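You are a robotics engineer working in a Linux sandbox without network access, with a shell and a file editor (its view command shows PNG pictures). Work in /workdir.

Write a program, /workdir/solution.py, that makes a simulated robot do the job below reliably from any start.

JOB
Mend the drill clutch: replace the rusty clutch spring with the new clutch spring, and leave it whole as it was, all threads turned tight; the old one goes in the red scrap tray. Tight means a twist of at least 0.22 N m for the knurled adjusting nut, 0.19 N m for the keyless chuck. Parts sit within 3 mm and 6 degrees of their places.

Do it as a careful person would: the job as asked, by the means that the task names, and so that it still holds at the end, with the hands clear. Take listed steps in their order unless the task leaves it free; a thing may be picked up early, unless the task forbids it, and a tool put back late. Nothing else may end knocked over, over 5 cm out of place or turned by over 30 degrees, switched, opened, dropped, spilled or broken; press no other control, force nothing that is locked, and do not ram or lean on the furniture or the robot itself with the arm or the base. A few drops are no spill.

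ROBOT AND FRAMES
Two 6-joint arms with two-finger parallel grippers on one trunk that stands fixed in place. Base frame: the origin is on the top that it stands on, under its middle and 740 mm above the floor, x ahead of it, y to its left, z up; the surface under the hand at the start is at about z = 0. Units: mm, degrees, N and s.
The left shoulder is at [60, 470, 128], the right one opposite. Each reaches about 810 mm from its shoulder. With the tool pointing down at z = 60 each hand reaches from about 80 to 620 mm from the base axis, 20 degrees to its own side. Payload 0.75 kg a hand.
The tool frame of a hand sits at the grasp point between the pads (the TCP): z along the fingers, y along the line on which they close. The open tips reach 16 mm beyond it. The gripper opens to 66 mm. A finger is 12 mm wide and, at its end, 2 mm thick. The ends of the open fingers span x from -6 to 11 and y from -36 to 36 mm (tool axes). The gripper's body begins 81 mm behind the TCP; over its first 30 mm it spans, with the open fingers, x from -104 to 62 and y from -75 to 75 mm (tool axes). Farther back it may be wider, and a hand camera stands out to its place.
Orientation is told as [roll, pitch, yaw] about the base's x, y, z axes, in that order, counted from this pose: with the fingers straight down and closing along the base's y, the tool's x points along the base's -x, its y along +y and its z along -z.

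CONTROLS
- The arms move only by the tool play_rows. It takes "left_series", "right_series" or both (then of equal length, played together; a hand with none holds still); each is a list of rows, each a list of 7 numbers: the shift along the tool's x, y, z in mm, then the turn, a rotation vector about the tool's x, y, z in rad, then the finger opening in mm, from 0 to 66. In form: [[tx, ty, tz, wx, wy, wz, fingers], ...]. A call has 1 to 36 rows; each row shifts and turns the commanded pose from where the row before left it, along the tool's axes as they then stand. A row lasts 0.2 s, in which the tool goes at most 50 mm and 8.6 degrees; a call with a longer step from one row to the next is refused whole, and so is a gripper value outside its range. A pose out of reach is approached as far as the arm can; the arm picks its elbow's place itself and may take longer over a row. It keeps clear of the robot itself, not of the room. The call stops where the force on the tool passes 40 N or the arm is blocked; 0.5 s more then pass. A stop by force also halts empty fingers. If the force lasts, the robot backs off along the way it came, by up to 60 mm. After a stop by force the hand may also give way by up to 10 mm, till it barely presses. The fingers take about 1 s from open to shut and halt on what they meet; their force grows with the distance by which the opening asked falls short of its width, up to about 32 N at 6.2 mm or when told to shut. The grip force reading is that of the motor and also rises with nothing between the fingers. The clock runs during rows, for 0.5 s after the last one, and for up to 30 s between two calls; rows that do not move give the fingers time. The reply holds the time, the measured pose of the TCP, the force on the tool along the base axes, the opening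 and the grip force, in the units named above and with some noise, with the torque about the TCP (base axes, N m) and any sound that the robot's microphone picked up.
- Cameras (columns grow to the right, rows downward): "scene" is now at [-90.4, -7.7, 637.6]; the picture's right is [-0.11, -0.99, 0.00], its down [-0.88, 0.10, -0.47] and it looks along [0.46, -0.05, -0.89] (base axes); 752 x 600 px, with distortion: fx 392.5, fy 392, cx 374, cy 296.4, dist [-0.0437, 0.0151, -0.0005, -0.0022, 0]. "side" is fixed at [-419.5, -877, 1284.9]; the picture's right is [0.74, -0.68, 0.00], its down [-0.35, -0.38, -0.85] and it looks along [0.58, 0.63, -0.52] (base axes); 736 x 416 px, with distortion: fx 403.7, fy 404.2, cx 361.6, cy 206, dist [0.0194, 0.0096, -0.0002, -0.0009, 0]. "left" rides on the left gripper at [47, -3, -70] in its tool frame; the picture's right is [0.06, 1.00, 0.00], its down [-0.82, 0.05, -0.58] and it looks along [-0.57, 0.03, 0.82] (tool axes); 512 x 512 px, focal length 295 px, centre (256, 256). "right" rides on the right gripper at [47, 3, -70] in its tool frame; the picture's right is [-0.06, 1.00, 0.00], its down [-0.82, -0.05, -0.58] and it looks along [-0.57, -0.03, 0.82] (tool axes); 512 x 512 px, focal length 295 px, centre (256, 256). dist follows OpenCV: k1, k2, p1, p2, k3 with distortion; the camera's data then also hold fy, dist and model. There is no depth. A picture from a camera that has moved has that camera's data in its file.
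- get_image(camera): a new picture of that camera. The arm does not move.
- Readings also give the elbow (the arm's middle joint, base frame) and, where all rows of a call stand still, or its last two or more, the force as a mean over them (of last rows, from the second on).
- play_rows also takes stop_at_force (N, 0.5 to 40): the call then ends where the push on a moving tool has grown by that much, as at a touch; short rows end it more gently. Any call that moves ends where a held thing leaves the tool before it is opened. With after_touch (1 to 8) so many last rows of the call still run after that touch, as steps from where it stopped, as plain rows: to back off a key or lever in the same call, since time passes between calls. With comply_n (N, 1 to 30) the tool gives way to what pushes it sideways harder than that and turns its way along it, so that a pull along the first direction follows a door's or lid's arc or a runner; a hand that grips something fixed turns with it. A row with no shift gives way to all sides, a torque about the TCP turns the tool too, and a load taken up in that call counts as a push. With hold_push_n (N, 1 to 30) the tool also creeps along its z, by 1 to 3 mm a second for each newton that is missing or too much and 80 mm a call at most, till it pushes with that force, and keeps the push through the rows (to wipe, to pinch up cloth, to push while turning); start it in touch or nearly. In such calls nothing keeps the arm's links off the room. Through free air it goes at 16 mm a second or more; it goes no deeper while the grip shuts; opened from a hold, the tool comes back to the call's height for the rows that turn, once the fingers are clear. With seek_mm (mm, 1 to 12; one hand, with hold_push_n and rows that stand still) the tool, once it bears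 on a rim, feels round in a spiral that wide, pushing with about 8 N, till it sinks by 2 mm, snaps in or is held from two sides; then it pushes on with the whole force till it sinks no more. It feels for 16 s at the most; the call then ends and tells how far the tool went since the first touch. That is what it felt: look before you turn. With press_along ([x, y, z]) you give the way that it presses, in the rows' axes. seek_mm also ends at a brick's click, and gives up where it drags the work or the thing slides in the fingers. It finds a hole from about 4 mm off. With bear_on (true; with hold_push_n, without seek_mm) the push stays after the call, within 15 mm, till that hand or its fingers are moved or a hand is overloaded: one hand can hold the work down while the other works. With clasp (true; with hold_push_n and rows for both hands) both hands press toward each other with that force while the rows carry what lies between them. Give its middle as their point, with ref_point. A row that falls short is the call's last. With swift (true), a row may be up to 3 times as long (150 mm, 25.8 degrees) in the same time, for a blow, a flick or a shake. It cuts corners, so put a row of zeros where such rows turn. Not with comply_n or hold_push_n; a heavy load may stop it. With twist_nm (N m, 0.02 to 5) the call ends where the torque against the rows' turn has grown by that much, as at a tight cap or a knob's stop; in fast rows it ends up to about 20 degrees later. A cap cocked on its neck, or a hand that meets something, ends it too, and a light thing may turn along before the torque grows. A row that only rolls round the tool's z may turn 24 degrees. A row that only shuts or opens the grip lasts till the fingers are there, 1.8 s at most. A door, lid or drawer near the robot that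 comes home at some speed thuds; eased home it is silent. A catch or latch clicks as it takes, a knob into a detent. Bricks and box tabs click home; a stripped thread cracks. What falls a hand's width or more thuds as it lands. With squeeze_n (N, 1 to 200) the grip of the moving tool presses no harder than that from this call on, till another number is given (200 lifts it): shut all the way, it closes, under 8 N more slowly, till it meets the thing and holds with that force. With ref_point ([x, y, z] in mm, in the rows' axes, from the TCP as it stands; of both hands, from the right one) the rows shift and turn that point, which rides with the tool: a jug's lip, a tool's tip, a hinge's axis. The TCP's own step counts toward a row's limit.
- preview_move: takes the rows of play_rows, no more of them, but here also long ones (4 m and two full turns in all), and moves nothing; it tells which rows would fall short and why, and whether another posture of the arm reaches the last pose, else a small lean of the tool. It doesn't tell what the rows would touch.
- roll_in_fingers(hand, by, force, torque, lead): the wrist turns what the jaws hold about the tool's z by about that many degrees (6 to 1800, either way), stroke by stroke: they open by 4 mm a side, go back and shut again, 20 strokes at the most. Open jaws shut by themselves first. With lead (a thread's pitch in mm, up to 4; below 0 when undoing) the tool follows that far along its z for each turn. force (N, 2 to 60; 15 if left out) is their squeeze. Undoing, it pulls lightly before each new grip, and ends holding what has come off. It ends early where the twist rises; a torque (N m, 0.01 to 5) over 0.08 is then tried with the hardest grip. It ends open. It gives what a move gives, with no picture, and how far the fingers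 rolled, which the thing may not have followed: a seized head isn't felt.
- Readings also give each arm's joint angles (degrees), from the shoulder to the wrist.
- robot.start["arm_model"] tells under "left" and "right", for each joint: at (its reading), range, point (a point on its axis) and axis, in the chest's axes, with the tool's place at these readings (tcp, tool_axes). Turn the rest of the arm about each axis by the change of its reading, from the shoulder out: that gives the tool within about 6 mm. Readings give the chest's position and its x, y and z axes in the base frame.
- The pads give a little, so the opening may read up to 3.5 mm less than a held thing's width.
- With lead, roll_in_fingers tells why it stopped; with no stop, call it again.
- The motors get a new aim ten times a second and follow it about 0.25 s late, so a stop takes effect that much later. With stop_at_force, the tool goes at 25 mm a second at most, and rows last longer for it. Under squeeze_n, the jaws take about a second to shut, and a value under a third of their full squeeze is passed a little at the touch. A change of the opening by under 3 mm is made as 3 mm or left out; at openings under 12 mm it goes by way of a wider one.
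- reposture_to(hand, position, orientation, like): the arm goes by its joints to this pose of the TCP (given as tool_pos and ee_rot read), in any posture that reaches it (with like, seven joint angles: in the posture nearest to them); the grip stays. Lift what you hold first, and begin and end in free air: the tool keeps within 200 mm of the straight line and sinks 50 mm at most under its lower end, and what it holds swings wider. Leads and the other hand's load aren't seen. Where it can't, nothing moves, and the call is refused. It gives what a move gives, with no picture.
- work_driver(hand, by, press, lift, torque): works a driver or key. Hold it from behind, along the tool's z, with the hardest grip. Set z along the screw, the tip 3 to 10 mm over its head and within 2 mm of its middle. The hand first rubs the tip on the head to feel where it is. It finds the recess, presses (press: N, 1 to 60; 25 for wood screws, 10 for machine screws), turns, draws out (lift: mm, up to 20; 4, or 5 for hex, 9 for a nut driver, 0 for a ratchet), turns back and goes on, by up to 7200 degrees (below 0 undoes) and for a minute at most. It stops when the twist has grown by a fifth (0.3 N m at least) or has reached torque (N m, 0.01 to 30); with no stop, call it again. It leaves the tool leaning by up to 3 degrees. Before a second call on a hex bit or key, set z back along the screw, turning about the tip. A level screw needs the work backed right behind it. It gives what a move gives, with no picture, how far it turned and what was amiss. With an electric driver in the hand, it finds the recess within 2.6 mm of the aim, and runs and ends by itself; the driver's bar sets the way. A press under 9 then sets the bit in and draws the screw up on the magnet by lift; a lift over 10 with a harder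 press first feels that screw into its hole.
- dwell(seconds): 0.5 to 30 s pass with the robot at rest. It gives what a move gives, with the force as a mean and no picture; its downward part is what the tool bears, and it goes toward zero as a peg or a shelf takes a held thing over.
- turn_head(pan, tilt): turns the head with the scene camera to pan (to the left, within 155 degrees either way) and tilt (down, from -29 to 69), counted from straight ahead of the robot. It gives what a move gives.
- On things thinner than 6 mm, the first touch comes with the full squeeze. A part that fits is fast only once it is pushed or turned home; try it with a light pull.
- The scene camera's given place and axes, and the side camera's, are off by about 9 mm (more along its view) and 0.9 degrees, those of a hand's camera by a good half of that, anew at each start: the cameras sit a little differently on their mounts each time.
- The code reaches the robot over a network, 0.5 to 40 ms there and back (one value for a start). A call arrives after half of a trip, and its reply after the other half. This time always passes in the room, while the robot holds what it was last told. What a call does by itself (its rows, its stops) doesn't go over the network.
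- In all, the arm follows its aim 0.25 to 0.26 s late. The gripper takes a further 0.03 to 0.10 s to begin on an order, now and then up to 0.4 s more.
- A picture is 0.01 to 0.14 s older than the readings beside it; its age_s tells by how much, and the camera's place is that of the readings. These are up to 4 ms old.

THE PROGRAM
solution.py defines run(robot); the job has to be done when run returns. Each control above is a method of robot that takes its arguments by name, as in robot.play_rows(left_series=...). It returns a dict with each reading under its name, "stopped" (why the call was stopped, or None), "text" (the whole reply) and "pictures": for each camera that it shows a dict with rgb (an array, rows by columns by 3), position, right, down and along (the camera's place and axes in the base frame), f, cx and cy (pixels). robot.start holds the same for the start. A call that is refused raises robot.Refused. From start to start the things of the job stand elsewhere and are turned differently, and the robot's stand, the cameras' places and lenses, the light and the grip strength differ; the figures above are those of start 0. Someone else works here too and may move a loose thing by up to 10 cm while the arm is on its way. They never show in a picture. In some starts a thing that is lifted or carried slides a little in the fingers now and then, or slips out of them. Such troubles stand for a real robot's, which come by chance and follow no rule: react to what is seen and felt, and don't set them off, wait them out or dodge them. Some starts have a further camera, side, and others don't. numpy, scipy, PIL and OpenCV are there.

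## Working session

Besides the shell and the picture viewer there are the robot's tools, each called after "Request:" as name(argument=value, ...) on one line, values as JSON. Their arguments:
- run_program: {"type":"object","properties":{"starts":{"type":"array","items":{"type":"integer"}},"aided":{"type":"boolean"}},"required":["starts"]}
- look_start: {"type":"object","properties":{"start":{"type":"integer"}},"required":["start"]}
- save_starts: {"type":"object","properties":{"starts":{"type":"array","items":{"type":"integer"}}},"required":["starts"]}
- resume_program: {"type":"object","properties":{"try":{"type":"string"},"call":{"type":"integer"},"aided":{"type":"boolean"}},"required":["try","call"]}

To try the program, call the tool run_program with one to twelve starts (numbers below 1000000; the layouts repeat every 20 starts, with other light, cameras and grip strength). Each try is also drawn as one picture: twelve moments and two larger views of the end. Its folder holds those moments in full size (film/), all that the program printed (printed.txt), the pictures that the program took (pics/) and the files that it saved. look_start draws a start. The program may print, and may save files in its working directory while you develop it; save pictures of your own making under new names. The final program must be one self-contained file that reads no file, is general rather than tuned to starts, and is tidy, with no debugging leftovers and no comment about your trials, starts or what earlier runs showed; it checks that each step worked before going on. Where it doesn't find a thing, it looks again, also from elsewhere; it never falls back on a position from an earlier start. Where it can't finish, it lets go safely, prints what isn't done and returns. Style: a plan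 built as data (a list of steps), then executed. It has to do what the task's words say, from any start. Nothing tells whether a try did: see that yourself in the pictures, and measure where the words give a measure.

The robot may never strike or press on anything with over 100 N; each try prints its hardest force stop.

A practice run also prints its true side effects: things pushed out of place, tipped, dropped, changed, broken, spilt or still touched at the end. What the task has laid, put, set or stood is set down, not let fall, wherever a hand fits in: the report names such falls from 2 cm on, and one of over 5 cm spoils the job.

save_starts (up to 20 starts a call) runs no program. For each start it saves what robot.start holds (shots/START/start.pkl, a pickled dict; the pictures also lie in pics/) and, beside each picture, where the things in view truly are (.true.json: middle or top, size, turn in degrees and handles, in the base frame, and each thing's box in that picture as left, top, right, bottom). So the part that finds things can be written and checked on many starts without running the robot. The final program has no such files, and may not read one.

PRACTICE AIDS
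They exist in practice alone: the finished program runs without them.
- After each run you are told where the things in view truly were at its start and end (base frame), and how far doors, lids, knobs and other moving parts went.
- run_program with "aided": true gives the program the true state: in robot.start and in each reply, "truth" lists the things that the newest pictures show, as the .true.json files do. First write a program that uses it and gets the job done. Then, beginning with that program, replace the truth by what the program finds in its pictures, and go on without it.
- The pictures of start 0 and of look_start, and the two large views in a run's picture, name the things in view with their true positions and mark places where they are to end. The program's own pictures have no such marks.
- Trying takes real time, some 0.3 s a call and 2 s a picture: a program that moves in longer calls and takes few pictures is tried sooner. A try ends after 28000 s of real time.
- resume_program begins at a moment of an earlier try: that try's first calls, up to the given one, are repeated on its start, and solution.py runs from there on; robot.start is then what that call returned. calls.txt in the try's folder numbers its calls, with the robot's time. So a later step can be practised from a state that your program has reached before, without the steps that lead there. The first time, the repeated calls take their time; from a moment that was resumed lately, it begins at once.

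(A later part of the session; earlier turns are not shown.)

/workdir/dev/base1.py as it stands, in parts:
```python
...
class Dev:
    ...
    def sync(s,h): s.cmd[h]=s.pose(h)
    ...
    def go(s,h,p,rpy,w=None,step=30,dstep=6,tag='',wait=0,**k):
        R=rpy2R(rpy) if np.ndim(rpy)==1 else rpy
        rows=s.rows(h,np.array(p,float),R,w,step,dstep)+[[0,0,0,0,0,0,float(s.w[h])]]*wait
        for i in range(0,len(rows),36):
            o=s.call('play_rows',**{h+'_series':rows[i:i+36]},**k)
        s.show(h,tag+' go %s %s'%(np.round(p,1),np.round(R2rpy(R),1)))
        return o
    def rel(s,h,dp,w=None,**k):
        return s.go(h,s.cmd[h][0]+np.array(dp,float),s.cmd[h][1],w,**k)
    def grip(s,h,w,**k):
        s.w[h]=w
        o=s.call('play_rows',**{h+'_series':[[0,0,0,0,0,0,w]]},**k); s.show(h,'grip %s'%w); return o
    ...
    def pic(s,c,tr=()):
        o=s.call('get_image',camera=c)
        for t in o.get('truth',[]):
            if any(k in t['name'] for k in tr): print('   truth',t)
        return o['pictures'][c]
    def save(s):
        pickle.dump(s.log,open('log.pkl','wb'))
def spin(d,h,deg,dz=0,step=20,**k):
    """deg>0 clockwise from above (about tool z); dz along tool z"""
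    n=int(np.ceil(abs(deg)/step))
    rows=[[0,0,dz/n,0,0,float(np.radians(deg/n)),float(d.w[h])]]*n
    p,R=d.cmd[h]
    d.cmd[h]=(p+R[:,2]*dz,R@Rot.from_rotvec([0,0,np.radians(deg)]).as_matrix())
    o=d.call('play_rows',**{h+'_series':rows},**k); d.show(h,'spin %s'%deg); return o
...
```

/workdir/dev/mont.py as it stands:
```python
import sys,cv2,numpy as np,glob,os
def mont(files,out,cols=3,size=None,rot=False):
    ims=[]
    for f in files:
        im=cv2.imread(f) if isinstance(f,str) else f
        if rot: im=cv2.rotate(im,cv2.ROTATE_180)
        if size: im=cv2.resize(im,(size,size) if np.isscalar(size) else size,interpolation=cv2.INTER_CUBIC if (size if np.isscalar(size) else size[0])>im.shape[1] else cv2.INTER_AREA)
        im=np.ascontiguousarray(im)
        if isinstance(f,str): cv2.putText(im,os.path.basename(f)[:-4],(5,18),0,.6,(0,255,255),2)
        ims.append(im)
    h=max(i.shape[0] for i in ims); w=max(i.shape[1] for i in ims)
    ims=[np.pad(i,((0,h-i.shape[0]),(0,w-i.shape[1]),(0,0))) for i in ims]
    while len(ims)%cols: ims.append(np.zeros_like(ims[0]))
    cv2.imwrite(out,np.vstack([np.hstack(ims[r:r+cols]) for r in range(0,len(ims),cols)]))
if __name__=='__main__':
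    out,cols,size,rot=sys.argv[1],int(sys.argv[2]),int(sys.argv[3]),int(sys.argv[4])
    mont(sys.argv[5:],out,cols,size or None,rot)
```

Request:
resume_program(try="011_start0", call=352, aided=true)

```text
start 0: the program ran to its end; ended at 426 s after 41 calls; force stops 0; side effects: rw nut is still touched; picture: runs/012_start0/film.png
truly, at the start (base frame, mm): clutch spring middle [145.0, 151.0, 12.0], turned -62.0 degrees; clutch collar middle [230.0, 0.0, 154.0], turned -90.0 degrees; keyless chuck middle [230.0, 0.0, 206.0], turned -90.0 degrees; red scrap tray top [240.0, -200.0, 4.0], turned -90.0 degrees; leaflet middle [473.0, 371.0, 133.0], turned -79.0 degrees; scrap tray middle [240.0, -200.0, 13.0], turned -90.0 degrees
truly, at the end (base frame, mm): clutch spring middle [229.0, -1.0, 148.0], turned -62.0 degrees; knurled adjusting nut middle [230.0, 0.0, 162.0], turned -140.0 degrees; clutch collar middle [270.0, 180.0, 20.0], turned -74.0 degrees; keyless chuck middle [188.0, 283.0, 32.0], turned -48.0 degrees; rusty clutch spring middle [109.0, 261.0, 8.0], turned -89.0 degrees; red scrap tray top [240.0, -200.0, 4.0], turned -90.0 degrees; scrap tray middle [240.0, -200.0, 13.0], turned -90.0 degrees; spares tray middle [145.0, 151.0, 6.0], turned -62.0 degrees; leaflet middle [473.0, 371.0, 133.0], turned -79.0 degrees
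06] w 38.6 31.8 q [70.0, 30.1, 0.0, 56.9, 0.0, 93.5, 120.6] None []
   truth {'name': 'knurled adjusting nut', 'centre': [230.0, 0.0, 163.0], 'size': [40.0, 40.0, 12.0], 'yaw': -11.0, 'tilt': 0, 'foot_top_z': [157.0, 169.0]}
28 spin 20 t 420.4 l p [230.7, 0.7, 173.2] r [0.6, -0.2, 30.6] F [3.8, -9.8, 5.9] T [0.2, 0.16, 0.03] w 38.4 31.2 q [70.0, 30.1, 0.0, 57.0, 0.0, 93.5, 100.6] None []
   truth {'name': 'knurled adjusting nut', 'centre': [230.0, 0.0, 163.0], 'size': [40.0, 40.0, 12.0], 'yaw': -31.0, 'tilt': 0, 'foot_top_z': [157.0, 169.0]}
30 spin 20 t 421.3 l p [230.4, 1.0, 173.0] r [0.8, 0.0, 10.8] F [4.3, -8.7, 7.1] T [0.1, 0.13, 0.08] w 38.4 31.4 q [70.1, 30.1, 0.0, 57.0, -0.1, 93.7, 80.9] None []
   truth {'name': 'knurled adjusting nut', 'centre': [230.0, 0.0, 162.0], 'size': [40.0, 40.0, 12.0], 'yaw': -51.0, 'tilt': 0, 'foot_top_z': [156.0, 168.0]}
32 spin 20 t 422.3 l p [230.3, 1.4, 172.9] r [0.9, 0.2, -9.1] F [1.2, -3.2, 6.8] T [-0.03, 0.08, 0.06] w 38.6 31.7 q [70.1, 30.1, 0.0, 57.0, -0.2, 93.8, 61.0] None []
   truth {'name': 'knurled adjusting nut', 'centre': [230.0, 0.0, 162.0], 'size': [40.0, 40.0, 12.0], 'yaw': -70.0, 'tilt': 0, 'foot_top_z': [156.0, 168.0]}
34 spin 20 t 423.2 l p [230.5, 2.1, 173.0] r [0.8, 0.6, -29.4] F [-0.6, 4.2, 0.4] T [0.05, -0.16, 0.03] w 38.6 31.5 q [70.1, 30.1, 0.0, 57.0, -0.2, 93.9, 40.6] None []
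   truth {'name': 'knurled adjusting nut', 'centre': [230.0, 0.0, 162.0], 'size': [40.0, 40.0, 12.0], 'yaw': -91.0, 'tilt': 0, 'foot_top_z': [156.0, 168.0]}
36 spin 20 t 424.2 l p [230.9, 2.5, 172.8] r [0.6, 0.9, -49.4] F [3.6, -9.2, 8.8] T [0.47, -0.04, 0.06] w 38.6 31.9 q [70.0, 30.1, 0.0, 57.1, -0.2, 93.9, 20.5] None []
   truth {'name': 'knurled adjusting nut', 'centre': [230.0, 0.0, 162.0], 'size': [40.0, 40.0, 12.0], 'yaw': -110.0, 'tilt': 0, 'foot_top_z': [156.0, 168.0]}
38 spin 20 t 425.1 l p [231.3, 2.7, 172.7] r [0.4, 1.0, -68.8] F [-3.9, 11.8, -0.5] T [-0.14, -0.26, 0.09] w 38.6 32.0 q [70.0, 30.1, 0.0, 57.1, -0.3, 93.9, 1.2] None []
   truth {'name': 'knurled adjusting nut', 'centre': [230.0, 0.0, 162.0], 'size': [40.0, 40.0, 12.0], 'yaw': -130.0, 'tilt': 0, 'foot_top_z': [156.0, 168.0]}
40 spin 20 t 426.1 l p [231.4, 2.2, 172.7] r [0.0, 0.9, -86.1] F [1.0, -1.7, 1.7] T [0.31, -0.03, 0.55] w 38.6 31.0 q [70.0, 30.1, 0.0, 57.1, -0.3, 93.7, -16.2] None []
   truth {'name': 'knurled adjusting nut', 'centre': [230.0, 0.0, 162.0], 'size': [40.0, 40.0, 12.0], 'yaw': -140.0, 'tilt': 0, 'foot_top_z': [156.0, 168.0]}
```

```bash
cd /workdir; cat runs/012_start0/printed.txt | cut -c1-290
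```

```text
1 grip 58 t 370.9 l p [231.9, 1.4, 181.8] r [-0.6, -0.4, 130.9] F [-2.6, 9.2, -4.7] T [-0.26, -0.09, 0.0] w 57.5 0.0 q [70.0, 30.1, 0.0, 55.3, -0.5, 95.1, -159.2] None []
2 spin -320 t 374.6 l p [229.5, -0.2, 178.9] r [0.0, -0.5, 89.5] F [-0.3, 1.9, -1.4] T [-0.02, -0.05, 0.0] w 57.5 0.1 q [70.3, 30.1, 0.0, 55.9, -0.2, 94.4, 159.7] None []
3 grip 0 t 375.7 l p [231.8, 1.2, 179.9] r [0.0, -0.7, 90.2] F [2.8, -2.5, 3.0] T [0.22, 0.0, -0.03] w 38.4 32.2 q [70.0, 30.1, 0.0, 55.6, -0.2, 94.8, 160.1] None []
4 spin 320 t 379.4 l p [231.8, 1.3, 179.1] r [-0.4, -0.7, 131.0] F [3.0, -4.9, 3.2] T [0.56, -0.06, 0.03] w 38.4 32.2 q [69.9, 30.2, 0.0, 55.7, -0.2, 94.8, -159.1] None []
   truth {'name': 'knurled adjusting nut', 'centre': [230.0, 0.0, 168.0], 'size': [40.0, 40.0, 12.0], 'yaw': -106.0, 'tilt': 0, 'foot_top_z': [162.0, 174.0]}
6 grip 58 t 380.8 l p [231.7, 1.5, 179.2] r [-0.5, -0.7, 131.0] F [-2.9, 9.3, -4.9] T [-0.31, -0.09, -0.03] w 58.4 0.1 q [69.9, 30.2, 0.0, 55.6, -0.2, 94.9, -159.1] None []
7 spin -320 t 384.5 l p [229.9, -0.0, 177.5] r [0.1, -0.6, 89.5] F [1.2, -0.8, -1.0] T [0.04, -0.05, -0.02] w 58.4 0.1 q [70.2, 30.2, 0.0, 56.0, -0.1, 94.3, 159.6] None []
8 grip 0 t 385.7 l p [231.6, 0.3, 177.6] r [0.1, -0.5, 90.0] F [-0.8, 4.6, -0.4] T [-0.28, 0.01, 0.0] w 38.4 32.3 q [70.0, 30.2, 0.0, 56.0, -0.1, 94.2, 159.9] None []
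9 spin 320 t 389.8 l p [232.2, 0.6, 176.4] r [-0.5, -0.3, 130.9] F [0.1, 1.1, 0.0] T [0.3, 0.04, 0.04] w 38.4 32.7 q [70.0, 30.2, 0.0, 56.3, -0.3, 94.0, -159.2] None []
   truth {'name': 'knurled adjusting nut', 'centre': [230.0, 0.0, 166.0], 'size': [40.0, 40.0, 12.0], 'yaw': -62.0, 'tilt': 0, 'foot_top_z': [160.0, 172.0]}
11 grip 58 t 390.9 l p [230.7, 0.0, 176.3] r [-0.4, -0.3, 130.2] F [3.5, -10.1, 3.8] T [0.3, -0.01, -0.01] w 58.4 0.0 q [70.2, 30.2, 0.0, 56.3, -0.3, 93.9, -159.7] None []
12 spin -320 t 394.7 l p [229.8, 0.2, 175.5] r [0.0, -0.6, 89.6] F [1.4, -4.0, 1.0] T [0.04, -0.07, 0.01] w 58.4 0.0 q [70.2, 30.1, 0.0, 56.5, -0.2, 93.9, 159.7] None []
13 grip 0 t 396.3 l p [231.8, 0.9, 175.4] r [0.1, -0.6, 90.2] F [6.2, -13.7, 5.7] T [0.35, -0.06, -0.03] w 38.6 31.6 q [69.9, 30.1, 0.0, 56.6, -0.1, 93.9, 160.0] None []
14 spin 320 t 400.0 l p [232.1, 1.1, 174.9] r [-0.4, -0.5, 130.9] F [5.3, -10.8, 4.5] T [0.52, -0.08, 0.01] w 38.4 31.4 q [69.9, 30.1, 0.0, 56.7, -0.2, 93.8, -159.2] None []
   truth {'name': 'knurled adjusting nut', 'centre': [230.0, 0.0, 165.0], 'size': [40.0, 40.0, 12.0], 'yaw': -18.0, 'tilt': 0, 'foot_top_z': [159.0, 171.0]}
16 grip 58 t 401.8 l p [232.0, 1.4, 175.0] r [-0.4, -0.6, 130.8] F [-3.2, 6.8, -4.1] T [-0.3, -0.1, -0.05] w 58.4 0.1 q [69.9, 30.1, 0.0, 56.6, -0.2, 93.9, -159.4] None []
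17 spin -320 t 405.5 l p [229.8, 0.2, 174.2] r [0.1, -0.5, 89.6] F [1.8, -6.4, 1.2] T [0.15, -0.05, 0.03] w 58.4 0.1 q [70.1, 30.1, 0.0, 56.8, 0.0, 93.6, 159.7] None []
18 grip 0 t 406.7 l p [231.7, 0.8, 174.0] r [0.0, -0.6, 90.2] F [3.2, -5.2, 0.9] T [0.28, 0.07, 0.01] w 38.6 31.8 q [70.0, 30.1, 0.0, 56.8, -0.2, 93.6, 160.2] None []
19 spin 320 t 410.4 l p [232.1, 0.9, 173.1] r [-0.5, -0.4, 130.9] F [5.0, -11.3, 5.6] T [0.52, -0.09, 0.04] w 38.4 31.5 q [70.0, 30.1, 0.0, 57.0, -0.3, 93.4, -159.2] None []
   truth {'name': 'knurled adjusting nut', 'centre': [230.0, 0.0, 163.0], 'size': [40.0, 40.0, 12.0], 'yaw': 27.0, 'tilt': 0, 'foot_top_z': [157.0, 169.0]}
21 grip 58 t 412.2 l p [232.0, 1.1, 173.2] r [-0.5, -0.5, 130.8] F [-2.5, 7.7, -3.8] T [-0.31, -0.12, -0.05] w 58.4 0.1 q [70.0, 30.1, 0.0, 56.9, -0.3, 93.5, -159.2] None []
22 spin -320 t 415.9 l p [229.8, 0.4, 173.3] r [0.1, -0.6, 89.5] F [3.9, -8.7, 4.2] T [0.3, 0.02, 0.04] w 58.4 0.0 q [70.2, 30.1, 0.0, 57.0, -0.2, 93.5, 159.6] None []
23 grip 0 t 417.5 l p [231.6, 0.2, 173.1] r [0.1, -0.4, 90.0] F [-0.2, 3.0, 0.4] T [-0.18, 0.09, -0.04] w 38.6 31.6 q [69.9, 30.1, 0.0, 57.0, -0.1, 93.3, 159.9] None []
24 spin 20 t 418.5 l p [231.2, 0.3, 173.0] r [0.2, -0.4, 70.8] F [-1.7, 4.9, -1.4] T [-0.26, -0.03, 0.06] w 38.6 31.6 q [70.0, 30.1, 0.0, 57.0, -0.1, 93.4, 140.8] None []
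   truth {'name': 'knurled adjusting nut', 'centre': [230.0, 0.0, 163.0], 'size': [40.0, 40.0, 12.0], 'yaw': 9.0, 'tilt': 0, 'foot_top_z': [157.0, 169.0]}
26 spin 20 t 419.4 l p [231.0, 0.5, 173.2] r [0.5, -0.4, 50.7] F [4.4, -11.4, 6.5] T [0.3, 0.06, 0.06] w 38.6 31.8 q [70.0, 30.1, 0.0, 56.9, 0.0, 93.5, 120.6] None []
   truth {'name': 'knurled adjusting nut', 'centre': [230.0, 0.0, 163.0], 'size': [40.0, 40.0, 12.0], 'yaw': -11.0, 'tilt': 0, 'foot_top_z': [157.0, 169.0]}
28 spin 20 t 420.4 l p [230.7, 0.7, 173.2] r [0.6, -0.2, 30.6] F [3.8, -9.8, 5.9] T [0.2, 0.16, 0.03] w 38.4 31.2 q [70.0, 30.1, 0.0, 57.0, 0.0, 93.5, 100.6] None []
   truth {'name': 'knurled adjusting nut', 'centre': [230.0, 0.0, 163.0], 'size': [40.0, 40.0, 12.0], 'yaw': -31.0, 'tilt': 0, 'foot_top_z': [157.0, 169.0]}
30 spin 20 t 421.3 l p [230.4, 1.0, 173.0] r [0.8, 0.0, 10.8] F [4.3, -8.7, 7.1] T [0.1, 0.13, 0.08] w 38.4 31.4 q [70.1, 30.1, 0.0, 57.0, -0.1, 93.7, 80.9] None []
   truth {'name': 'knurled adjusting nut', 'centre': [230.0, 0.0, 162.0], 'size': [40.0, 40.0, 12.0], 'yaw': -51.0, 'tilt': 0, 'foot_top_z': [156.0, 168.0]}
32 spin 20 t 422.3 l p [230.3, 1.4, 172.9] r [0.9, 0.2, -9.1] F [1.2, -3.2, 6.8] T [-0.03, 0.08, 0.06] w 38.6 31.7 q [70.1, 30.1, 0.0, 57.0, -0.2, 93.8, 61.0] None []
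   truth {'name': 'knurled adjusting nut', 'centre': [230.0, 0.0, 162.0], 'size': [40.0, 40.0, 12.0], 'yaw': -70.0, 'tilt': 0, 'foot_top_z': [156.0, 168.0]}
34 spin 20 t 423.2 l p [230.5, 2.1, 173.0] r [0.8, 0.6, -29.4] F [-0.6, 4.2, 0.4] T [0.05, -0.16, 0.03] w 38.6 31.5 q [70.1, 30.1, 0.0, 57.0, -0.2, 93.9, 40.6] None []
   truth {'name': 'knurled adjusting nut', 'centre': [230.0, 0.0, 162.0], 'size': [40.0, 40.0, 12.0], 'yaw': -91.0, 'tilt': 0, 'foot_top_z': [156.0, 168.0]}
36 spin 20 t 424.2 l p [230.9, 2.5, 172.8] r [0.6, 0.9, -49.4] F [3.6, -9.2, 8.8] T [0.47, -0.04, 0.06] w 38.6 31.9 q [70.0, 30.1, 0.0, 57.1, -0.2, 93.9, 20.5] None []
   truth {'name': 'knurled adjusting nut', 'centre': [230.0, 0.0, 162.0], 'size': [40.0, 40.0, 12.0], 'yaw': -110.0, 'tilt': 0, 'foot_top_z': [156.0, 168.0]}
38 spin 20 t 425.1 l p [231.3, 2.7, 172.7] r [0.4, 1.0, -68.8] F [-3.9, 11.8, -0.5] T [-0.14, -0.26, 0.09] w 38.6 32.0 q [70.0, 30.1, 0.0, 57.1, -0.3, 93.9, 1.2] None []
   truth {'name': 'knurled adjusting nut', 'centre': [230.0, 0.0, 162.0], 'size': [40.0, 40.0, 12.0], 'yaw': -130.0, 'tilt': 0, 'foot_top_z': [156.0, 168.0]}
40 spin 20 t 426.1 l p [231.4, 2.2, 172.7] r [0.0, 0.9, -86.1] F [1.0, -1.7, 1.7] T [0.31, -0.03, 0.55] w 38.6 31.0 q [70.0, 30.1, 0.0, 57.1, -0.3, 93.7, -16.2] None []
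   truth {'name': 'knurled adjusting nut', 'centre': [230.0, 0.0, 162.0], 'size': [40.0, 40.0, 12.0], 'yaw': -140.0, 'tilt': 0, 'foot_top_z': [156.0, 168.0]}
```

```bash
cd /workdir; tail -2 runs/012_start0/calls.txt; cat dev/base1.py > solution.py; cat >> solution.py <<'EOF'
def run(robot):
    d=Dev(robot)
    L='left'
    d.w[L]=0
    d.sync(L)
    for i in range(14):
        o=spin(d,L,3,0,step=10)
        if i%2: d.pic(L,['nut'])
    d.save()
EOF
```

```text
392 426.1 s play_rows
393 426.1 s get_image
```

Request:
resume_program(try="012_start0", call=393, aided=true)

```text
start 0: the program ran to its end; ended at 437 s after 21 calls; force stops 0; side effects: rw nut is still touched; picture: runs/013_start0/film.png
truly, at the start (base frame, mm): clutch spring middle [145.0, 151.0, 12.0], turned -62.0 degrees; clutch collar middle [230.0, 0.0, 154.0], turned -90.0 degrees; keyless chuck middle [230.0, 0.0, 206.0], turned -90.0 degrees; red scrap tray top [240.0, -200.0, 4.0], turned -90.0 degrees; leaflet middle [473.0, 371.0, 133.0], turned -79.0 degrees; scrap tray middle [240.0, -200.0, 13.0], turned -90.0 degrees
truly, at the end (base frame, mm): clutch spring middle [229.0, -1.0, 148.0], turned -63.0 degrees; knurled adjusting nut middle [230.0, 0.0, 162.0], turned -144.0 degrees; clutch collar middle [270.0, 180.0, 20.0], turned -74.0 degrees; keyless chuck middle [188.0, 283.0, 32.0], turned -48.0 degrees; rusty clutch spring middle [109.0, 261.0, 8.0], turned -89.0 degrees; red scrap tray top [240.0, -200.0, 4.0], turned -90.0 degrees; scrap tray middle [240.0, -200.0, 13.0], turned -90.0 degrees; spares tray middle [145.0, 151.0, 6.0], turned -62.0 degrees; leaflet middle [473.0, 371.0, 133.0], turned -79.0 degrees
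.0]}
7 spin 3 t 429.8 l p [232.8, 5.0, 172.8] r [-0.5, 1.4, -101.6] F [-3.3, 11.0, -1.1] T [-0.17, -0.31, 0.47] w 38.4 30.8 q [69.8, 30.0, 0.0, 57.2, -0.4, 94.3, -31.9] None []
8 spin 3 t 430.6 l p [233.1, 5.5, 172.8] r [-0.5, 1.5, -104.0] F [0.4, -2.0, 9.4] T [0.35, 0.12, 0.57] w 38.4 31.1 q [69.8, 30.0, 0.0, 57.3, -0.5, 94.3, -34.3] None []
   truth {'name': 'knurled adjusting nut', 'centre': [230.0, 0.0, 162.0], 'size': [40.0, 40.0, 12.0], 'yaw': -143.0, 'tilt': 0, 'foot_top_z': [156.0, 168.0]}
10 spin 3 t 431.5 l p [233.3, 6.1, 172.8] r [-0.6, 1.5, -106.7] F [-3.1, 9.5, 1.9] T [0.14, -0.01, 0.57] w 38.4 31.0 q [69.7, 29.9, 0.0, 57.5, -0.5, 94.3, -37.1] None []
11 spin 3 t 432.3 l p [233.8, 6.9, 172.8] r [-0.8, 1.5, -109.0] F [-2.4, 9.9, 4.6] T [-0.11, -0.21, 0.71] w 38.4 30.0 q [69.6, 29.8, 0.0, 57.5, -0.4, 94.3, -39.5] None []
   truth {'name': 'knurled adjusting nut', 'centre': [230.0, 0.0, 162.0], 'size': [40.0, 40.0, 12.0], 'yaw': -143.0, 'tilt': 0, 'foot_top_z': [156.0, 168.0]}
13 spin 3 t 433.1 l p [233.6, 5.3, 172.9] r [-0.6, 1.2, -114.5] F [1.7, -2.4, 6.6] T [0.44, 0.11, 0.3] w 38.4 31.6 q [69.7, 29.8, 0.0, 57.5, -0.4, 93.9, -44.9] None []
14 spin 3 t 433.8 l p [233.6, 5.0, 172.9] r [-0.6, 1.1, -116.5] F [-4.7, 14.0, -0.7] T [0.05, -0.19, 0.47] w 38.4 31.3 q [69.7, 29.8, 0.0, 57.5, -0.4, 93.9, -46.9] None []
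   truth {'name': 'knurled adjusting nut', 'centre': [230.0, 0.0, 162.0], 'size': [40.0, 40.0, 12.0], 'yaw': -144.0, 'tilt': 0, 'foot_top_z': [156.0, 168.0]}
16 spin 3 t 434.6 l p [234.2, 5.6, 172.9] r [-0.8, 1.1, -119.9] F [1.4, -0.9, 6.3] T [0.31, 0.19, 0.35] w 38.0 29.7 q [69.6, 29.8, 0.0, 57.5, -0.4, 94.0, -50.4] None []
17 spin 3 t 435.3 l p [235.1, 6.1, 172.9] r [-0.9, 1.1, -123.4] F [-1.8, 9.8, -0.3] T [-0.08, -0.1, 0.33] w 37.7 29.0 q [69.5, 29.8, 0.0, 57.5, -0.4, 94.1, -54.0] None []
   truth {'name': 'knurled adjusting nut', 'centre': [230.0, 0.0, 162.0], 'size': [40.0, 40.0, 12.0], 'yaw': -144.0, 'tilt': 0, 'foot_top_z': [156.0, 168.0]}
19 spin 3 t 436.0 l p [235.6, 6.5, 172.9] r [-0.9, 1.2, -125.5] F [-2.9, 14.6, 0.2] T [-0.07, -0.13, 0.4] w 37.5 28.1 q [69.4, 29.8, 0.0, 57.5, -0.5, 94.1, -56.1] None []
20 spin 3 t 436.8 l p [236.2, 7.1, 172.9] r [-1.0, 1.2, -127.8] F [-5.3, 19.0, -0.8] T [-0.13, -0.04, 0.46] w 37.5 28.2 q [69.4, 29.8, 0.0, 57.5, -0.5, 94.2, -58.5] None []
   truth {'name': 'knurled adjusting nut', 'centre': [230.0, 0.0, 162.0], 'size': [40.0, 40.0, 12.0], 'yaw': -144.0, 'tilt': 0, 'foot_top_z': [156.0, 168.0]}
```

```bash
cd /workdir; cat runs/013_start0/printed.txt | cut -c1-290
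```

```text
1 spin 3 t 426.9 l p [231.6, 1.9, 172.8] r [0.0, 0.9, -88.8] F [0.7, -1.2, 1.2] T [0.25, -0.11, 0.66] w 38.6 32.2 q [70.0, 30.1, 0.0, 57.1, -0.3, 93.7, -18.9] None []
2 spin 3 t 427.6 l p [231.7, 2.3, 172.8] r [-0.1, 1.0, -92.0] F [-4.1, 11.8, 0.0] T [-0.17, -0.19, 0.59] w 38.9 32.5 q [69.9, 30.1, 0.0, 57.1, -0.3, 93.8, -22.1] None []
   truth {'name': 'knurled adjusting nut', 'centre': [230.0, 0.0, 162.0], 'size': [40.0, 40.0, 12.0], 'yaw': -142.0, 'tilt': 0, 'foot_top_z': [156.0, 168.0]}
4 spin 3 t 428.3 l p [231.9, 3.2, 172.7] r [-0.3, 1.2, -94.9] F [-3.3, 8.3, -1.3] T [-0.17, -0.18, 0.63] w 39.1 32.5 q [69.9, 30.1, 0.0, 57.1, -0.3, 94.0, -25.1] None []
5 spin 3 t 429.1 l p [232.1, 3.9, 172.6] r [-0.3, 1.2, -97.4] F [1.9, -3.5, 9.2] T [-0.02, -0.03, 0.61] w 38.9 31.6 q [69.9, 30.0, 0.0, 57.2, -0.4, 94.0, -27.6] None []
   truth {'name': 'knurled adjusting nut', 'centre': [230.0, 0.0, 162.0], 'size': [40.0, 40.0, 12.0], 'yaw': -143.0, 'tilt': 0, 'foot_top_z': [156.0, 168.0]}
7 spin 3 t 429.8 l p [232.8, 5.0, 172.8] r [-0.5, 1.4, -101.6] F [-3.3, 11.0, -1.1] T [-0.17, -0.31, 0.47] w 38.4 30.8 q [69.8, 30.0, 0.0, 57.2, -0.4, 94.3, -31.9] None []
8 spin 3 t 430.6 l p [233.1, 5.5, 172.8] r [-0.5, 1.5, -104.0] F [0.4, -2.0, 9.4] T [0.35, 0.12, 0.57] w 38.4 31.1 q [69.8, 30.0, 0.0, 57.3, -0.5, 94.3, -34.3] None []
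   truth {'name': 'knurled adjusting nut', 'centre': [230.0, 0.0, 162.0], 'size': [40.0, 40.0, 12.0], 'yaw': -143.0, 'tilt': 0, 'foot_top_z': [156.0, 168.0]}
10 spin 3 t 431.5 l p [233.3, 6.1, 172.8] r [-0.6, 1.5, -106.7] F [-3.1, 9.5, 1.9] T [0.14, -0.01, 0.57] w 38.4 31.0 q [69.7, 29.9, 0.0, 57.5, -0.5, 94.3, -37.1] None []
11 spin 3 t 432.3 l p [233.8, 6.9, 172.8] r [-0.8, 1.5, -109.0] F [-2.4, 9.9, 4.6] T [-0.11, -0.21, 0.71] w 38.4 30.0 q [69.6, 29.8, 0.0, 57.5, -0.4, 94.3, -39.5] None []
   truth {'name': 'knurled adjusting nut', 'centre': [230.0, 0.0, 162.0], 'size': [40.0, 40.0, 12.0], 'yaw': -143.0, 'tilt': 0, 'foot_top_z': [156.0, 168.0]}
13 spin 3 t 433.1 l p [233.6, 5.3, 172.9] r [-0.6, 1.2, -114.5] F [1.7, -2.4, 6.6] T [0.44, 0.11, 0.3] w 38.4 31.6 q [69.7, 29.8, 0.0, 57.5, -0.4, 93.9, -44.9] None []
14 spin 3 t 433.8 l p [233.6, 5.0, 172.9] r [-0.6, 1.1, -116.5] F [-4.7, 14.0, -0.7] T [0.05, -0.19, 0.47] w 38.4 31.3 q [69.7, 29.8, 0.0, 57.5, -0.4, 93.9, -46.9] None []
   truth {'name': 'knurled adjusting nut', 'centre': [230.0, 0.0, 162.0], 'size': [40.0, 40.0, 12.0], 'yaw': -144.0, 'tilt': 0, 'foot_top_z': [156.0, 168.0]}
16 spin 3 t 434.6 l p [234.2, 5.6, 172.9] r [-0.8, 1.1, -119.9] F [1.4, -0.9, 6.3] T [0.31, 0.19, 0.35] w 38.0 29.7 q [69.6, 29.8, 0.0, 57.5, -0.4, 94.0, -50.4] None []
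17 spin 3 t 435.3 l p [235.1, 6.1, 172.9] r [-0.9, 1.1, -123.4] F [-1.8, 9.8, -0.3] T [-0.08, -0.1, 0.33] w 37.7 29.0 q [69.5, 29.8, 0.0, 57.5, -0.4, 94.1, -54.0] None []
   truth {'name': 'knurled adjusting nut', 'centre': [230.0, 0.0, 162.0], 'size': [40.0, 40.0, 12.0], 'yaw': -144.0, 'tilt': 0, 'foot_top_z': [156.0, 168.0]}
19 spin 3 t 436.0 l p [235.6, 6.5, 172.9] r [-0.9, 1.2, -125.5] F [-2.9, 14.6, 0.2] T [-0.07, -0.13, 0.4] w 37.5 28.1 q [69.4, 29.8, 0.0, 57.5, -0.5, 94.1, -56.1] None []
20 spin 3 t 436.8 l p [236.2, 7.1, 172.9] r [-1.0, 1.2, -127.8] F [-5.3, 19.0, -0.8] T [-0.13, -0.04, 0.46] w 37.5 28.2 q [69.4, 29.8, 0.0, 57.5, -0.5, 94.2, -58.5] None []
   truth {'name': 'knurled adjusting nut', 'centre': [230.0, 0.0, 162.0], 'size': [40.0, 40.0, 12.0], 'yaw': -144.0, 'tilt': 0, 'foot_top_z': [156.0, 168.0]}
```

```bash
cd /workdir; cat dev/base1.py > solution.py; cat >> solution.py <<'EOF'
def run(robot):
    d=Dev(robot)
    L='left'
    d.w[L]=0
    d.sync(L)
    d.grip(L,60); d.pic(L,['nut'])
    d.go(L,[230,0,240],[0,0,-70]); d.pic(L,['nut'])
    d.go(L,[260,180,220],[0,0,-60],w=66);
    d.go(L,[270,180,90],[0,0,-60]); d.pic(L,['collar'])
    d.go(L,[272,181,24],[0,0,-60],step=8); d.pic(L,['collar'])
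    d.grip(L,0,squeeze_n=200); d.pic(L,['collar'])
    d.go(L,[272,181,230],[0,0,-60]); d.pic(L,['collar'])
    d.go(L,[231,1,240],[0,0,-76]); d.pic(L,['collar'])
    d.go(L,[231,1,222],[0,0,-76]); d.pic(L,['collar'])
    for i in range(3):
        d.rel(L,[0,0,-14],step=3,stop_at_force=10); d.pic(L,['collar'])
    for i in range(10):
        d.rel(L,[0,0,-5],step=2.5); d.pic(L,['collar'])
    d.save()
EOF
```

```text
(no output)
```

Request:
resume_program(try="012_start0", call=393, aided=true)

```text
start 0: the program ran to its end; ended at 455 s after 43 calls; force stops 0; side effects: rw collar is still touched; picture: runs/014_start0/film.png
truly, at the start (base frame, mm): clutch spring middle [145.0, 151.0, 12.0], turned -62.0 degrees; clutch collar middle [230.0, 0.0, 154.0], turned -90.0 degrees; keyless chuck middle [230.0, 0.0, 206.0], turned -90.0 degrees; red scrap tray top [240.0, -200.0, 4.0], turned -90.0 degrees; leaflet middle [473.0, 371.0, 133.0], turned -79.0 degrees; scrap tray middle [240.0, -200.0, 13.0], turned -90.0 degrees
truly, at the end (base frame, mm): clutch spring middle [229.0, -1.0, 148.0], turned -62.0 degrees; knurled adjusting nut middle [230.0, 0.0, 162.0], turned -140.0 degrees; clutch collar middle [228.0, 12.0, 170.0], turned -92.0 degrees; keyless chuck middle [188.0, 283.0, 32.0], turned -48.0 degrees; rusty clutch spring middle [109.0, 261.0, 8.0], turned -89.0 degrees; red scrap tray top [240.0, -200.0, 4.0], turned -90.0 degrees; scrap tray middle [240.0, -200.0, 13.0], turned -90.0 degrees; spares tray middle [145.0, 151.0, 6.0], turned -62.0 degrees
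aw': -90.0, 'tilt': 1, 'foot_top_z': [167.0, 207.0]}
30  go [231.   1. 160.] [  0.   0. -76.] t 449.1 l p [228.2, 0.1, 197.1] r [0.4, -2.3, -79.7] F [1.7, -4.3, 21.6] T [0.46, -0.14, 0.02] w 51.1 31.7 q [70.3, 27.8, 0.0, 56.2, 0.0, 93.6, -9.4] None []
   truth {'name': 'clutch collar', 'centre': [224.0, 11.0, 187.0], 'size': [53.0, 53.0, 39.0], 'yaw': -90.0, 'tilt': 2, 'foot_top_z': [166.0, 207.0]}
32  go [231.   1. 155.] [  0.   0. -76.] t 450.1 l p [227.7, -0.1, 195.7] r [0.4, -2.7, -79.6] F [0.7, -2.4, 23.4] T [0.46, -0.17, 0.09] w 51.1 32.0 q [70.3, 27.5, 0.0, 57.0, 0.0, 92.8, -9.3] None []
   truth {'name': 'clutch collar', 'centre': [224.0, 11.0, 186.0], 'size': [53.0, 53.0, 39.0], 'yaw': -90.0, 'tilt': 5, 'foot_top_z': [163.0, 208.0]}
34  go [231.   1. 150.] [  0.   0. -76.] t 451.0 l p [231.7, -1.5, 184.3] r [0.4, -2.6, -79.4] F [4.5, -9.7, 20.2] T [0.44, 0.12, 0.07] w 50.1 29.6 q [70.0, 27.9, 0.0, 58.5, 0.0, 91.0, -9.5] None []
   truth {'name': 'clutch collar', 'centre': [226.0, 15.0, 170.0], 'size': [53.0, 53.0, 39.0], 'yaw': -93.0, 'tilt': 44, 'foot_top_z': [135.0, 206.0]}
36  go [231.   1. 145.] [  0.   0. -76.] t 452.0 l p [231.7, -1.6, 184.3] r [0.5, -3.0, -79.4] F [3.7, -7.7, 22.1] T [0.46, 0.15, 0.0] w 50.1 29.3 q [70.0, 27.6, 0.0, 59.1, 0.0, 90.3, -9.5] None []
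   truth {'name': 'clutch collar', 'centre': [226.0, 15.0, 170.0], 'size': [53.0, 53.0, 39.0], 'yaw': -93.0, 'tilt': 43, 'foot_top_z': [135.0, 206.0]}
38  go [231.   1. 140.] [  0.   0. -76.] t 452.9 l p [232.0, -2.5, 183.8] r [0.5, -3.7, -79.4] F [4.5, -8.1, 23.9] T [0.45, 0.09, 0.03] w 50.1 29.2 q [70.0, 27.2, 0.0, 59.9, 0.1, 89.2, -9.4] None []
   truth {'name': 'clutch collar', 'centre': [227.0, 14.0, 170.0], 'size': [53.0, 53.0, 39.0], 'yaw': -92.0, 'tilt': 41, 'foot_top_z': [135.0, 205.0]}
40  go [231.   1. 135.] [  0.   0. -76.] t 453.9 l p [232.1, -3.1, 183.3] r [0.6, -4.2, -79.3] F [4.1, -8.8, 29.8] T [0.48, 0.1, 0.08] w 50.1 28.9 q [70.0, 27.0, 0.0, 60.3, 0.1, 88.5, -9.3] None []
   truth {'name': 'clutch collar', 'centre': [227.0, 13.0, 170.0], 'size': [53.0, 53.0, 39.0], 'yaw': -92.0, 'tilt': 40, 'foot_top_z': [135.0, 205.0]}
42  go [231.   1. 130.] [  0.   0. -76.] t 454.9 l p [232.3, -4.4, 182.3] r [0.7, -4.9, -79.3] F [3.1, -7.0, 29.2] T [0.46, 0.19, 0.03] w 50.4 29.6 q [70.0, 26.7, 0.0, 61.0, 0.1, 87.3, -9.4] None []
   truth {'name': 'clutch collar', 'centre': [228.0, 12.0, 170.0], 'size': [53.0, 53.0, 39.0], 'yaw': -92.0, 'tilt': 39, 'foot_top_z': [135.0, 205.0]}
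```

```bash
cd /workdir; cat runs/014_start0/printed.txt | cut -c1-290; python3 dev/mont.py pics/a.png 5 380 1 $(ls runs/014_start0/pics/*left.png | tail -21|head -20); tail -2 runs/014_start0/calls.txt
```

```text
1 grip 60 t 427.2 l p [230.3, 1.4, 172.7] r [-0.1, 0.8, -89.9] F [0.7, -1.6, -0.1] T [0.3, -0.01, 0.03] w 59.6 0.1 q [70.1, 30.1, 0.0, 57.1, -0.2, 93.6, -19.8] None []
   truth {'name': 'knurled adjusting nut', 'centre': [230.0, 0.0, 162.0], 'size': [40.0, 40.0, 12.0], 'yaw': -140.0, 'tilt': 0, 'foot_top_z': [156.0, 168.0]}
3  go [230   0 240] [  0.   0. -70.] t 428.4 l p [229.8, -1.4, 242.5] r [0.0, -0.8, -74.2] F [-4.9, 17.3, -8.5] T [-0.16, -0.14, 0.0] w 59.6 0.0 q [70.2, 33.1, 0.0, 38.3, 0.1, 107.8, -4.0] None []
   truth {'name': 'knurled adjusting nut', 'centre': [230.0, 0.0, 162.0], 'size': [40.0, 40.0, 12.0], 'yaw': -140.0, 'tilt': 0, 'foot_top_z': [156.0, 168.0]}
5  go [260 180 220] [  0.   0. -60.] t 430.3 l p [269.6, 173.6, 216.7] r [-0.4, -0.2, -63.9] F [6.5, -9.2, 4.0] T [0.29, 0.09, 0.04] w 65.5 0.1 q [54.5, 0.6, 0.0, 91.4, 0.4, 87.8, -9.4] None []
6  go [270 180  90] [  0.   0. -60.] t 431.9 l p [279.4, 171.1, 95.7] r [-0.2, -1.4, -64.1] F [1.2, -1.8, 4.1] T [0.24, 0.08, 0.0] w 65.5 0.0 q [53.5, 6.5, 0.0, 108.0, 0.5, 64.3, -10.9] None []
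   truth {'name': 'clutch collar', 'centre': [270.0, 180.0, 20.0], 'size': [53.0, 53.0, 39.0], 'yaw': -74.0, 'tilt': 0, 'foot_top_z': [0.0, 39.0]}
8  go [272 181  24] [  0.   0. -60.] t 434.2 l p [281.3, 170.8, 29.2] r [-0.3, -1.4, -64.1] F [0.1, -1.7, 3.7] T [0.24, 0.11, -0.07] w 65.5 0.1 q [53.2, 13.1, 0.0, 113.3, 0.6, 52.3, -11.3] None []
   truth {'name': 'clutch collar', 'centre': [270.0, 180.0, 20.0], 'size': [53.0, 53.0, 39.0], 'yaw': -74.0, 'tilt': 0, 'foot_top_z': [0.0, 39.0]}
10 grip 0 t 435.7 l p [280.8, 170.5, 29.0] r [-0.3, -1.4, -64.1] F [1.4, -0.5, 7.1] T [0.04, 0.29, 0.0] w 51.1 31.7 q [53.3, 13.1, 0.0, 113.3, 0.7, 52.3, -11.2] None []
   truth {'name': 'clutch collar', 'centre': [274.0, 182.0, 20.0], 'size': [53.0, 53.0, 39.0], 'yaw': -74.0, 'tilt': 0, 'foot_top_z': [0.0, 39.0]}
12  go [272 181 230] [  0.   0. -60.] t 437.6 l p [279.0, 176.7, 220.4] r [-0.5, 0.3, -63.9] F [0.7, -0.5, -5.6] T [-0.23, -0.05, 0.03] w 51.1 32.3 q [53.0, 1.5, 0.0, 89.7, 0.5, 89.3, -10.9] None []
   truth {'name': 'clutch collar', 'centre': [271.0, 186.0, 211.0], 'size': [53.0, 53.0, 39.0], 'yaw': -74.0, 'tilt': 2, 'foot_top_z': [190.0, 231.0]}
14  go [231   1 240] [  0.   0. -76.] t 439.6 l p [227.2, 1.7, 241.8] r [-0.1, -0.6, -79.8] F [-5.7, 16.5, -8.6] T [-0.18, -0.08, 0.04] w 51.1 31.7 q [70.3, 31.9, 0.0, 40.6, 0.2, 107.0, -9.5] None []
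   truth {'name': 'clutch collar', 'centre': [223.0, 12.0, 232.0], 'size': [53.0, 53.0, 39.0], 'yaw': -91.0, 'tilt': 1, 'foot_top_z': [212.0, 252.0]}
16  go [231   1 222] [  0.   0. -76.] t 440.3 l p [228.3, -2.1, 215.4] r [-0.3, 0.5, -79.8] F [7.3, -19.9, 6.8] T [0.28, 0.06, 0.02] w 51.1 31.7 q [70.3, 32.2, 0.0, 45.3, 0.2, 103.1, -9.5] None []
   truth {'name': 'clutch collar', 'centre': [224.0, 9.0, 206.0], 'size': [53.0, 53.0, 39.0], 'yaw': -91.0, 'tilt': 2, 'foot_top_z': [185.0, 226.0]}
18  go [231.   1. 208.] [  0.   0. -76.] t 441.9 l p [228.3, -2.3, 199.3] r [-0.3, 0.6, -79.9] F [7.0, -20.3, 6.4] T [0.27, 0.05, -0.02] w 51.1 31.8 q [70.3, 31.4, 0.0, 49.8, 0.2, 99.5, -9.6] None []
   truth {'name': 'clutch collar', 'centre': [224.0, 9.0, 190.0], 'size': [53.0, 53.0, 39.0], 'yaw': -91.0, 'tilt': 2, 'foot_top_z': [169.0, 210.0]}
20  go [231.   1. 194.] [  0.   0. -76.] t 443.5 l p [228.1, -1.7, 197.5] r [-0.1, -0.7, -79.9] F [3.7, -13.1, 11.3] T [0.28, 0.07, 0.02] w 51.1 31.9 q [70.3, 29.9, 0.0, 52.7, 0.2, 96.8, -9.6] None []
   truth {'name': 'clutch collar', 'centre': [224.0, 9.0, 187.0], 'size': [53.0, 53.0, 39.0], 'yaw': -91.0, 'tilt': 0, 'foot_top_z': [168.0, 207.0]}
22  go [231.   1. 180.] [  0.   0. -76.] t 445.3 l p [227.1, 0.3, 199.2] r [-0.1, -1.6, -79.8] F [-6.3, 14.6, -6.4] T [-0.27, -0.17, -0.02] w 51.1 31.6 q [70.3, 28.5, 0.0, 54.7, 0.3, 95.3, -9.6] stopped in row 5 (left hand): the force on the tool changed by as much as was asked; the comman
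   truth {'name': 'clutch collar', 'centre': [223.0, 11.0, 189.0], 'size': [53.0, 53.0, 39.0], 'yaw': -90.0, 'tilt': 1, 'foot_top_z': [169.0, 209.0]}
24  go [231.   1. 175.] [  0.   0. -76.] t 446.3 l p [227.8, 1.0, 197.4] r [0.1, -0.8, -79.8] F [-1.4, 4.7, 3.3] T [0.15, 0.18, -0.03] w 51.1 31.7 q [70.3, 29.0, 0.0, 54.1, 0.0, 96.1, -9.6] None []
   truth {'name': 'clutch collar', 'centre': [224.0, 12.0, 187.0], 'size': [53.0, 53.0, 39.0], 'yaw': -90.0, 'tilt': 0, 'foot_top_z': [168.0, 207.0]}
26  go [231.   1. 170.] [  0.   0. -76.] t 447.2 l p [228.2, 0.3, 197.2] r [0.2, -1.2, -79.8] F [2.9, -7.4, 15.9] T [0.32, 0.18, -0.04] w 51.1 32.1 q [70.3, 28.8, 0.0, 54.5, 0.0, 95.5, -9.6] None []
   truth {'name': 'clutch collar', 'centre': [224.0, 11.0, 187.0], 'size': [53.0, 53.0, 39.0], 'yaw': -90.0, 'tilt': 1, 'foot_top_z': [167.0, 207.0]}
28  go [231.   1. 165.] [  0.   0. -76.] t 448.2 l p [228.2, 0.1, 197.1] r [0.3, -1.6, -79.7] F [2.1, -5.1, 18.0] T [0.5, -0.03, 0.05] w 51.1 31.5 q [70.3, 28.5, 0.0, 55.1, 0.0, 94.8, -9.4] None []
   truth {'name': 'clutch collar', 'centre': [224.0, 11.0, 187.0], 'size': [53.0, 53.0, 39.0], 'yaw': -90.0, 'tilt': 1, 'foot_top_z': [167.0, 207.0]}
30  go [231.   1. 160.] [  0.   0. -76.] t 449.1 l p [228.2, 0.1, 197.1] r [0.4, -2.3, -79.7] F [1.7, -4.3, 21.6] T [0.46, -0.14, 0.02] w 51.1 31.7 q [70.3, 27.8, 0.0, 56.2, 0.0, 93.6, -9.4] None []
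   truth {'name': 'clutch collar', 'centre': [224.0, 11.0, 187.0], 'size': [53.0, 53.0, 39.0], 'yaw': -90.0, 'tilt': 2, 'foot_top_z': [166.0, 207.0]}
32  go [231.   1. 155.] [  0.   0. -76.] t 450.1 l p [227.7, -0.1, 195.7] r [0.4, -2.7, -79.6] F [0.7, -2.4, 23.4] T [0.46, -0.17, 0.09] w 51.1 32.0 q [70.3, 27.5, 0.0, 57.0, 0.0, 92.8, -9.3] None []
   truth {'name': 'clutch collar', 'centre': [224.0, 11.0, 186.0], 'size': [53.0, 53.0, 39.0], 'yaw': -90.0, 'tilt': 5, 'foot_top_z': [163.0, 208.0]}
34  go [231.   1. 150.] [  0.   0. -76.] t 451.0 l p [231.7, -1.5, 184.3] r [0.4, -2.6, -79.4] F [4.5, -9.7, 20.2] T [0.44, 0.12, 0.07] w 50.1 29.6 q [70.0, 27.9, 0.0, 58.5, 0.0, 91.0, -9.5] None []
   truth {'name': 'clutch collar', 'centre': [226.0, 15.0, 170.0], 'size': [53.0, 53.0, 39.0], 'yaw': -93.0, 'tilt': 44, 'foot_top_z': [135.0, 206.0]}
36  go [231.   1. 145.] [  0.   0. -76.] t 452.0 l p [231.7, -1.6, 184.3] r [0.5, -3.0, -79.4] F [3.7, -7.7, 22.1] T [0.46, 0.15, 0.0] w 50.1 29.3 q [70.0, 27.6, 0.0, 59.1, 0.0, 90.3, -9.5] None []
   truth {'name': 'clutch collar', 'centre': [226.0, 15.0, 170.0], 'size': [53.0, 53.0, 39.0], 'yaw': -93.0, 'tilt': 43, 'foot_top_z': [135.0, 206.0]}
38  go [231.   1. 140.] [  0.   0. -76.] t 452.9 l p [232.0, -2.5, 183.8] r [0.5, -3.7, -79.4] F [4.5, -8.1, 23.9] T [0.45, 0.09, 0.03] w 50.1 29.2 q [70.0, 27.2, 0.0, 59.9, 0.1, 89.2, -9.4] None []
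   truth {'name': 'clutch collar', 'centre': [227.0, 14.0, 170.0], 'size': [53.0, 53.0, 39.0], 'yaw': -92.0, 'tilt': 41, 'foot_top_z': [135.0, 205.0]}
40  go [231.   1. 135.] [  0.   0. -76.] t 453.9 l p [232.1, -3.1, 183.3] r [0.6, -4.2, -79.3] F [4.1, -8.8, 29.8] T [0.48, 0.1, 0.08] w 50.1 28.9 q [70.0, 27.0, 0.0, 60.3, 0.1, 88.5, -9.3] None []
   truth {'name': 'clutch collar', 'centre': [227.0, 13.0, 170.0], 'size': [53.0, 53.0, 39.0], 'yaw': -92.0, 'tilt': 40, 'foot_top_z': [135.0, 205.0]}
42  go [231.   1. 130.] [  0.   0. -76.] t 454.9 l p [232.3, -4.4, 182.3] r [0.7, -4.9, -79.3] F [3.1, -7.0, 29.2] T [0.46, 0.19, 0.03] w 50.4 29.6 q [70.0, 26.7, 0.0, 61.0, 0.1, 87.3, -9.4] None []
   truth {'name': 'clutch collar', 'centre': [228.0, 12.0, 170.0], 'size': [53.0, 53.0, 39.0], 'yaw': -92.0, 'tilt': 39, 'foot_top_z': [135.0, 205.0]}
435 454.9 s play_rows
436 454.9 s get_image
```

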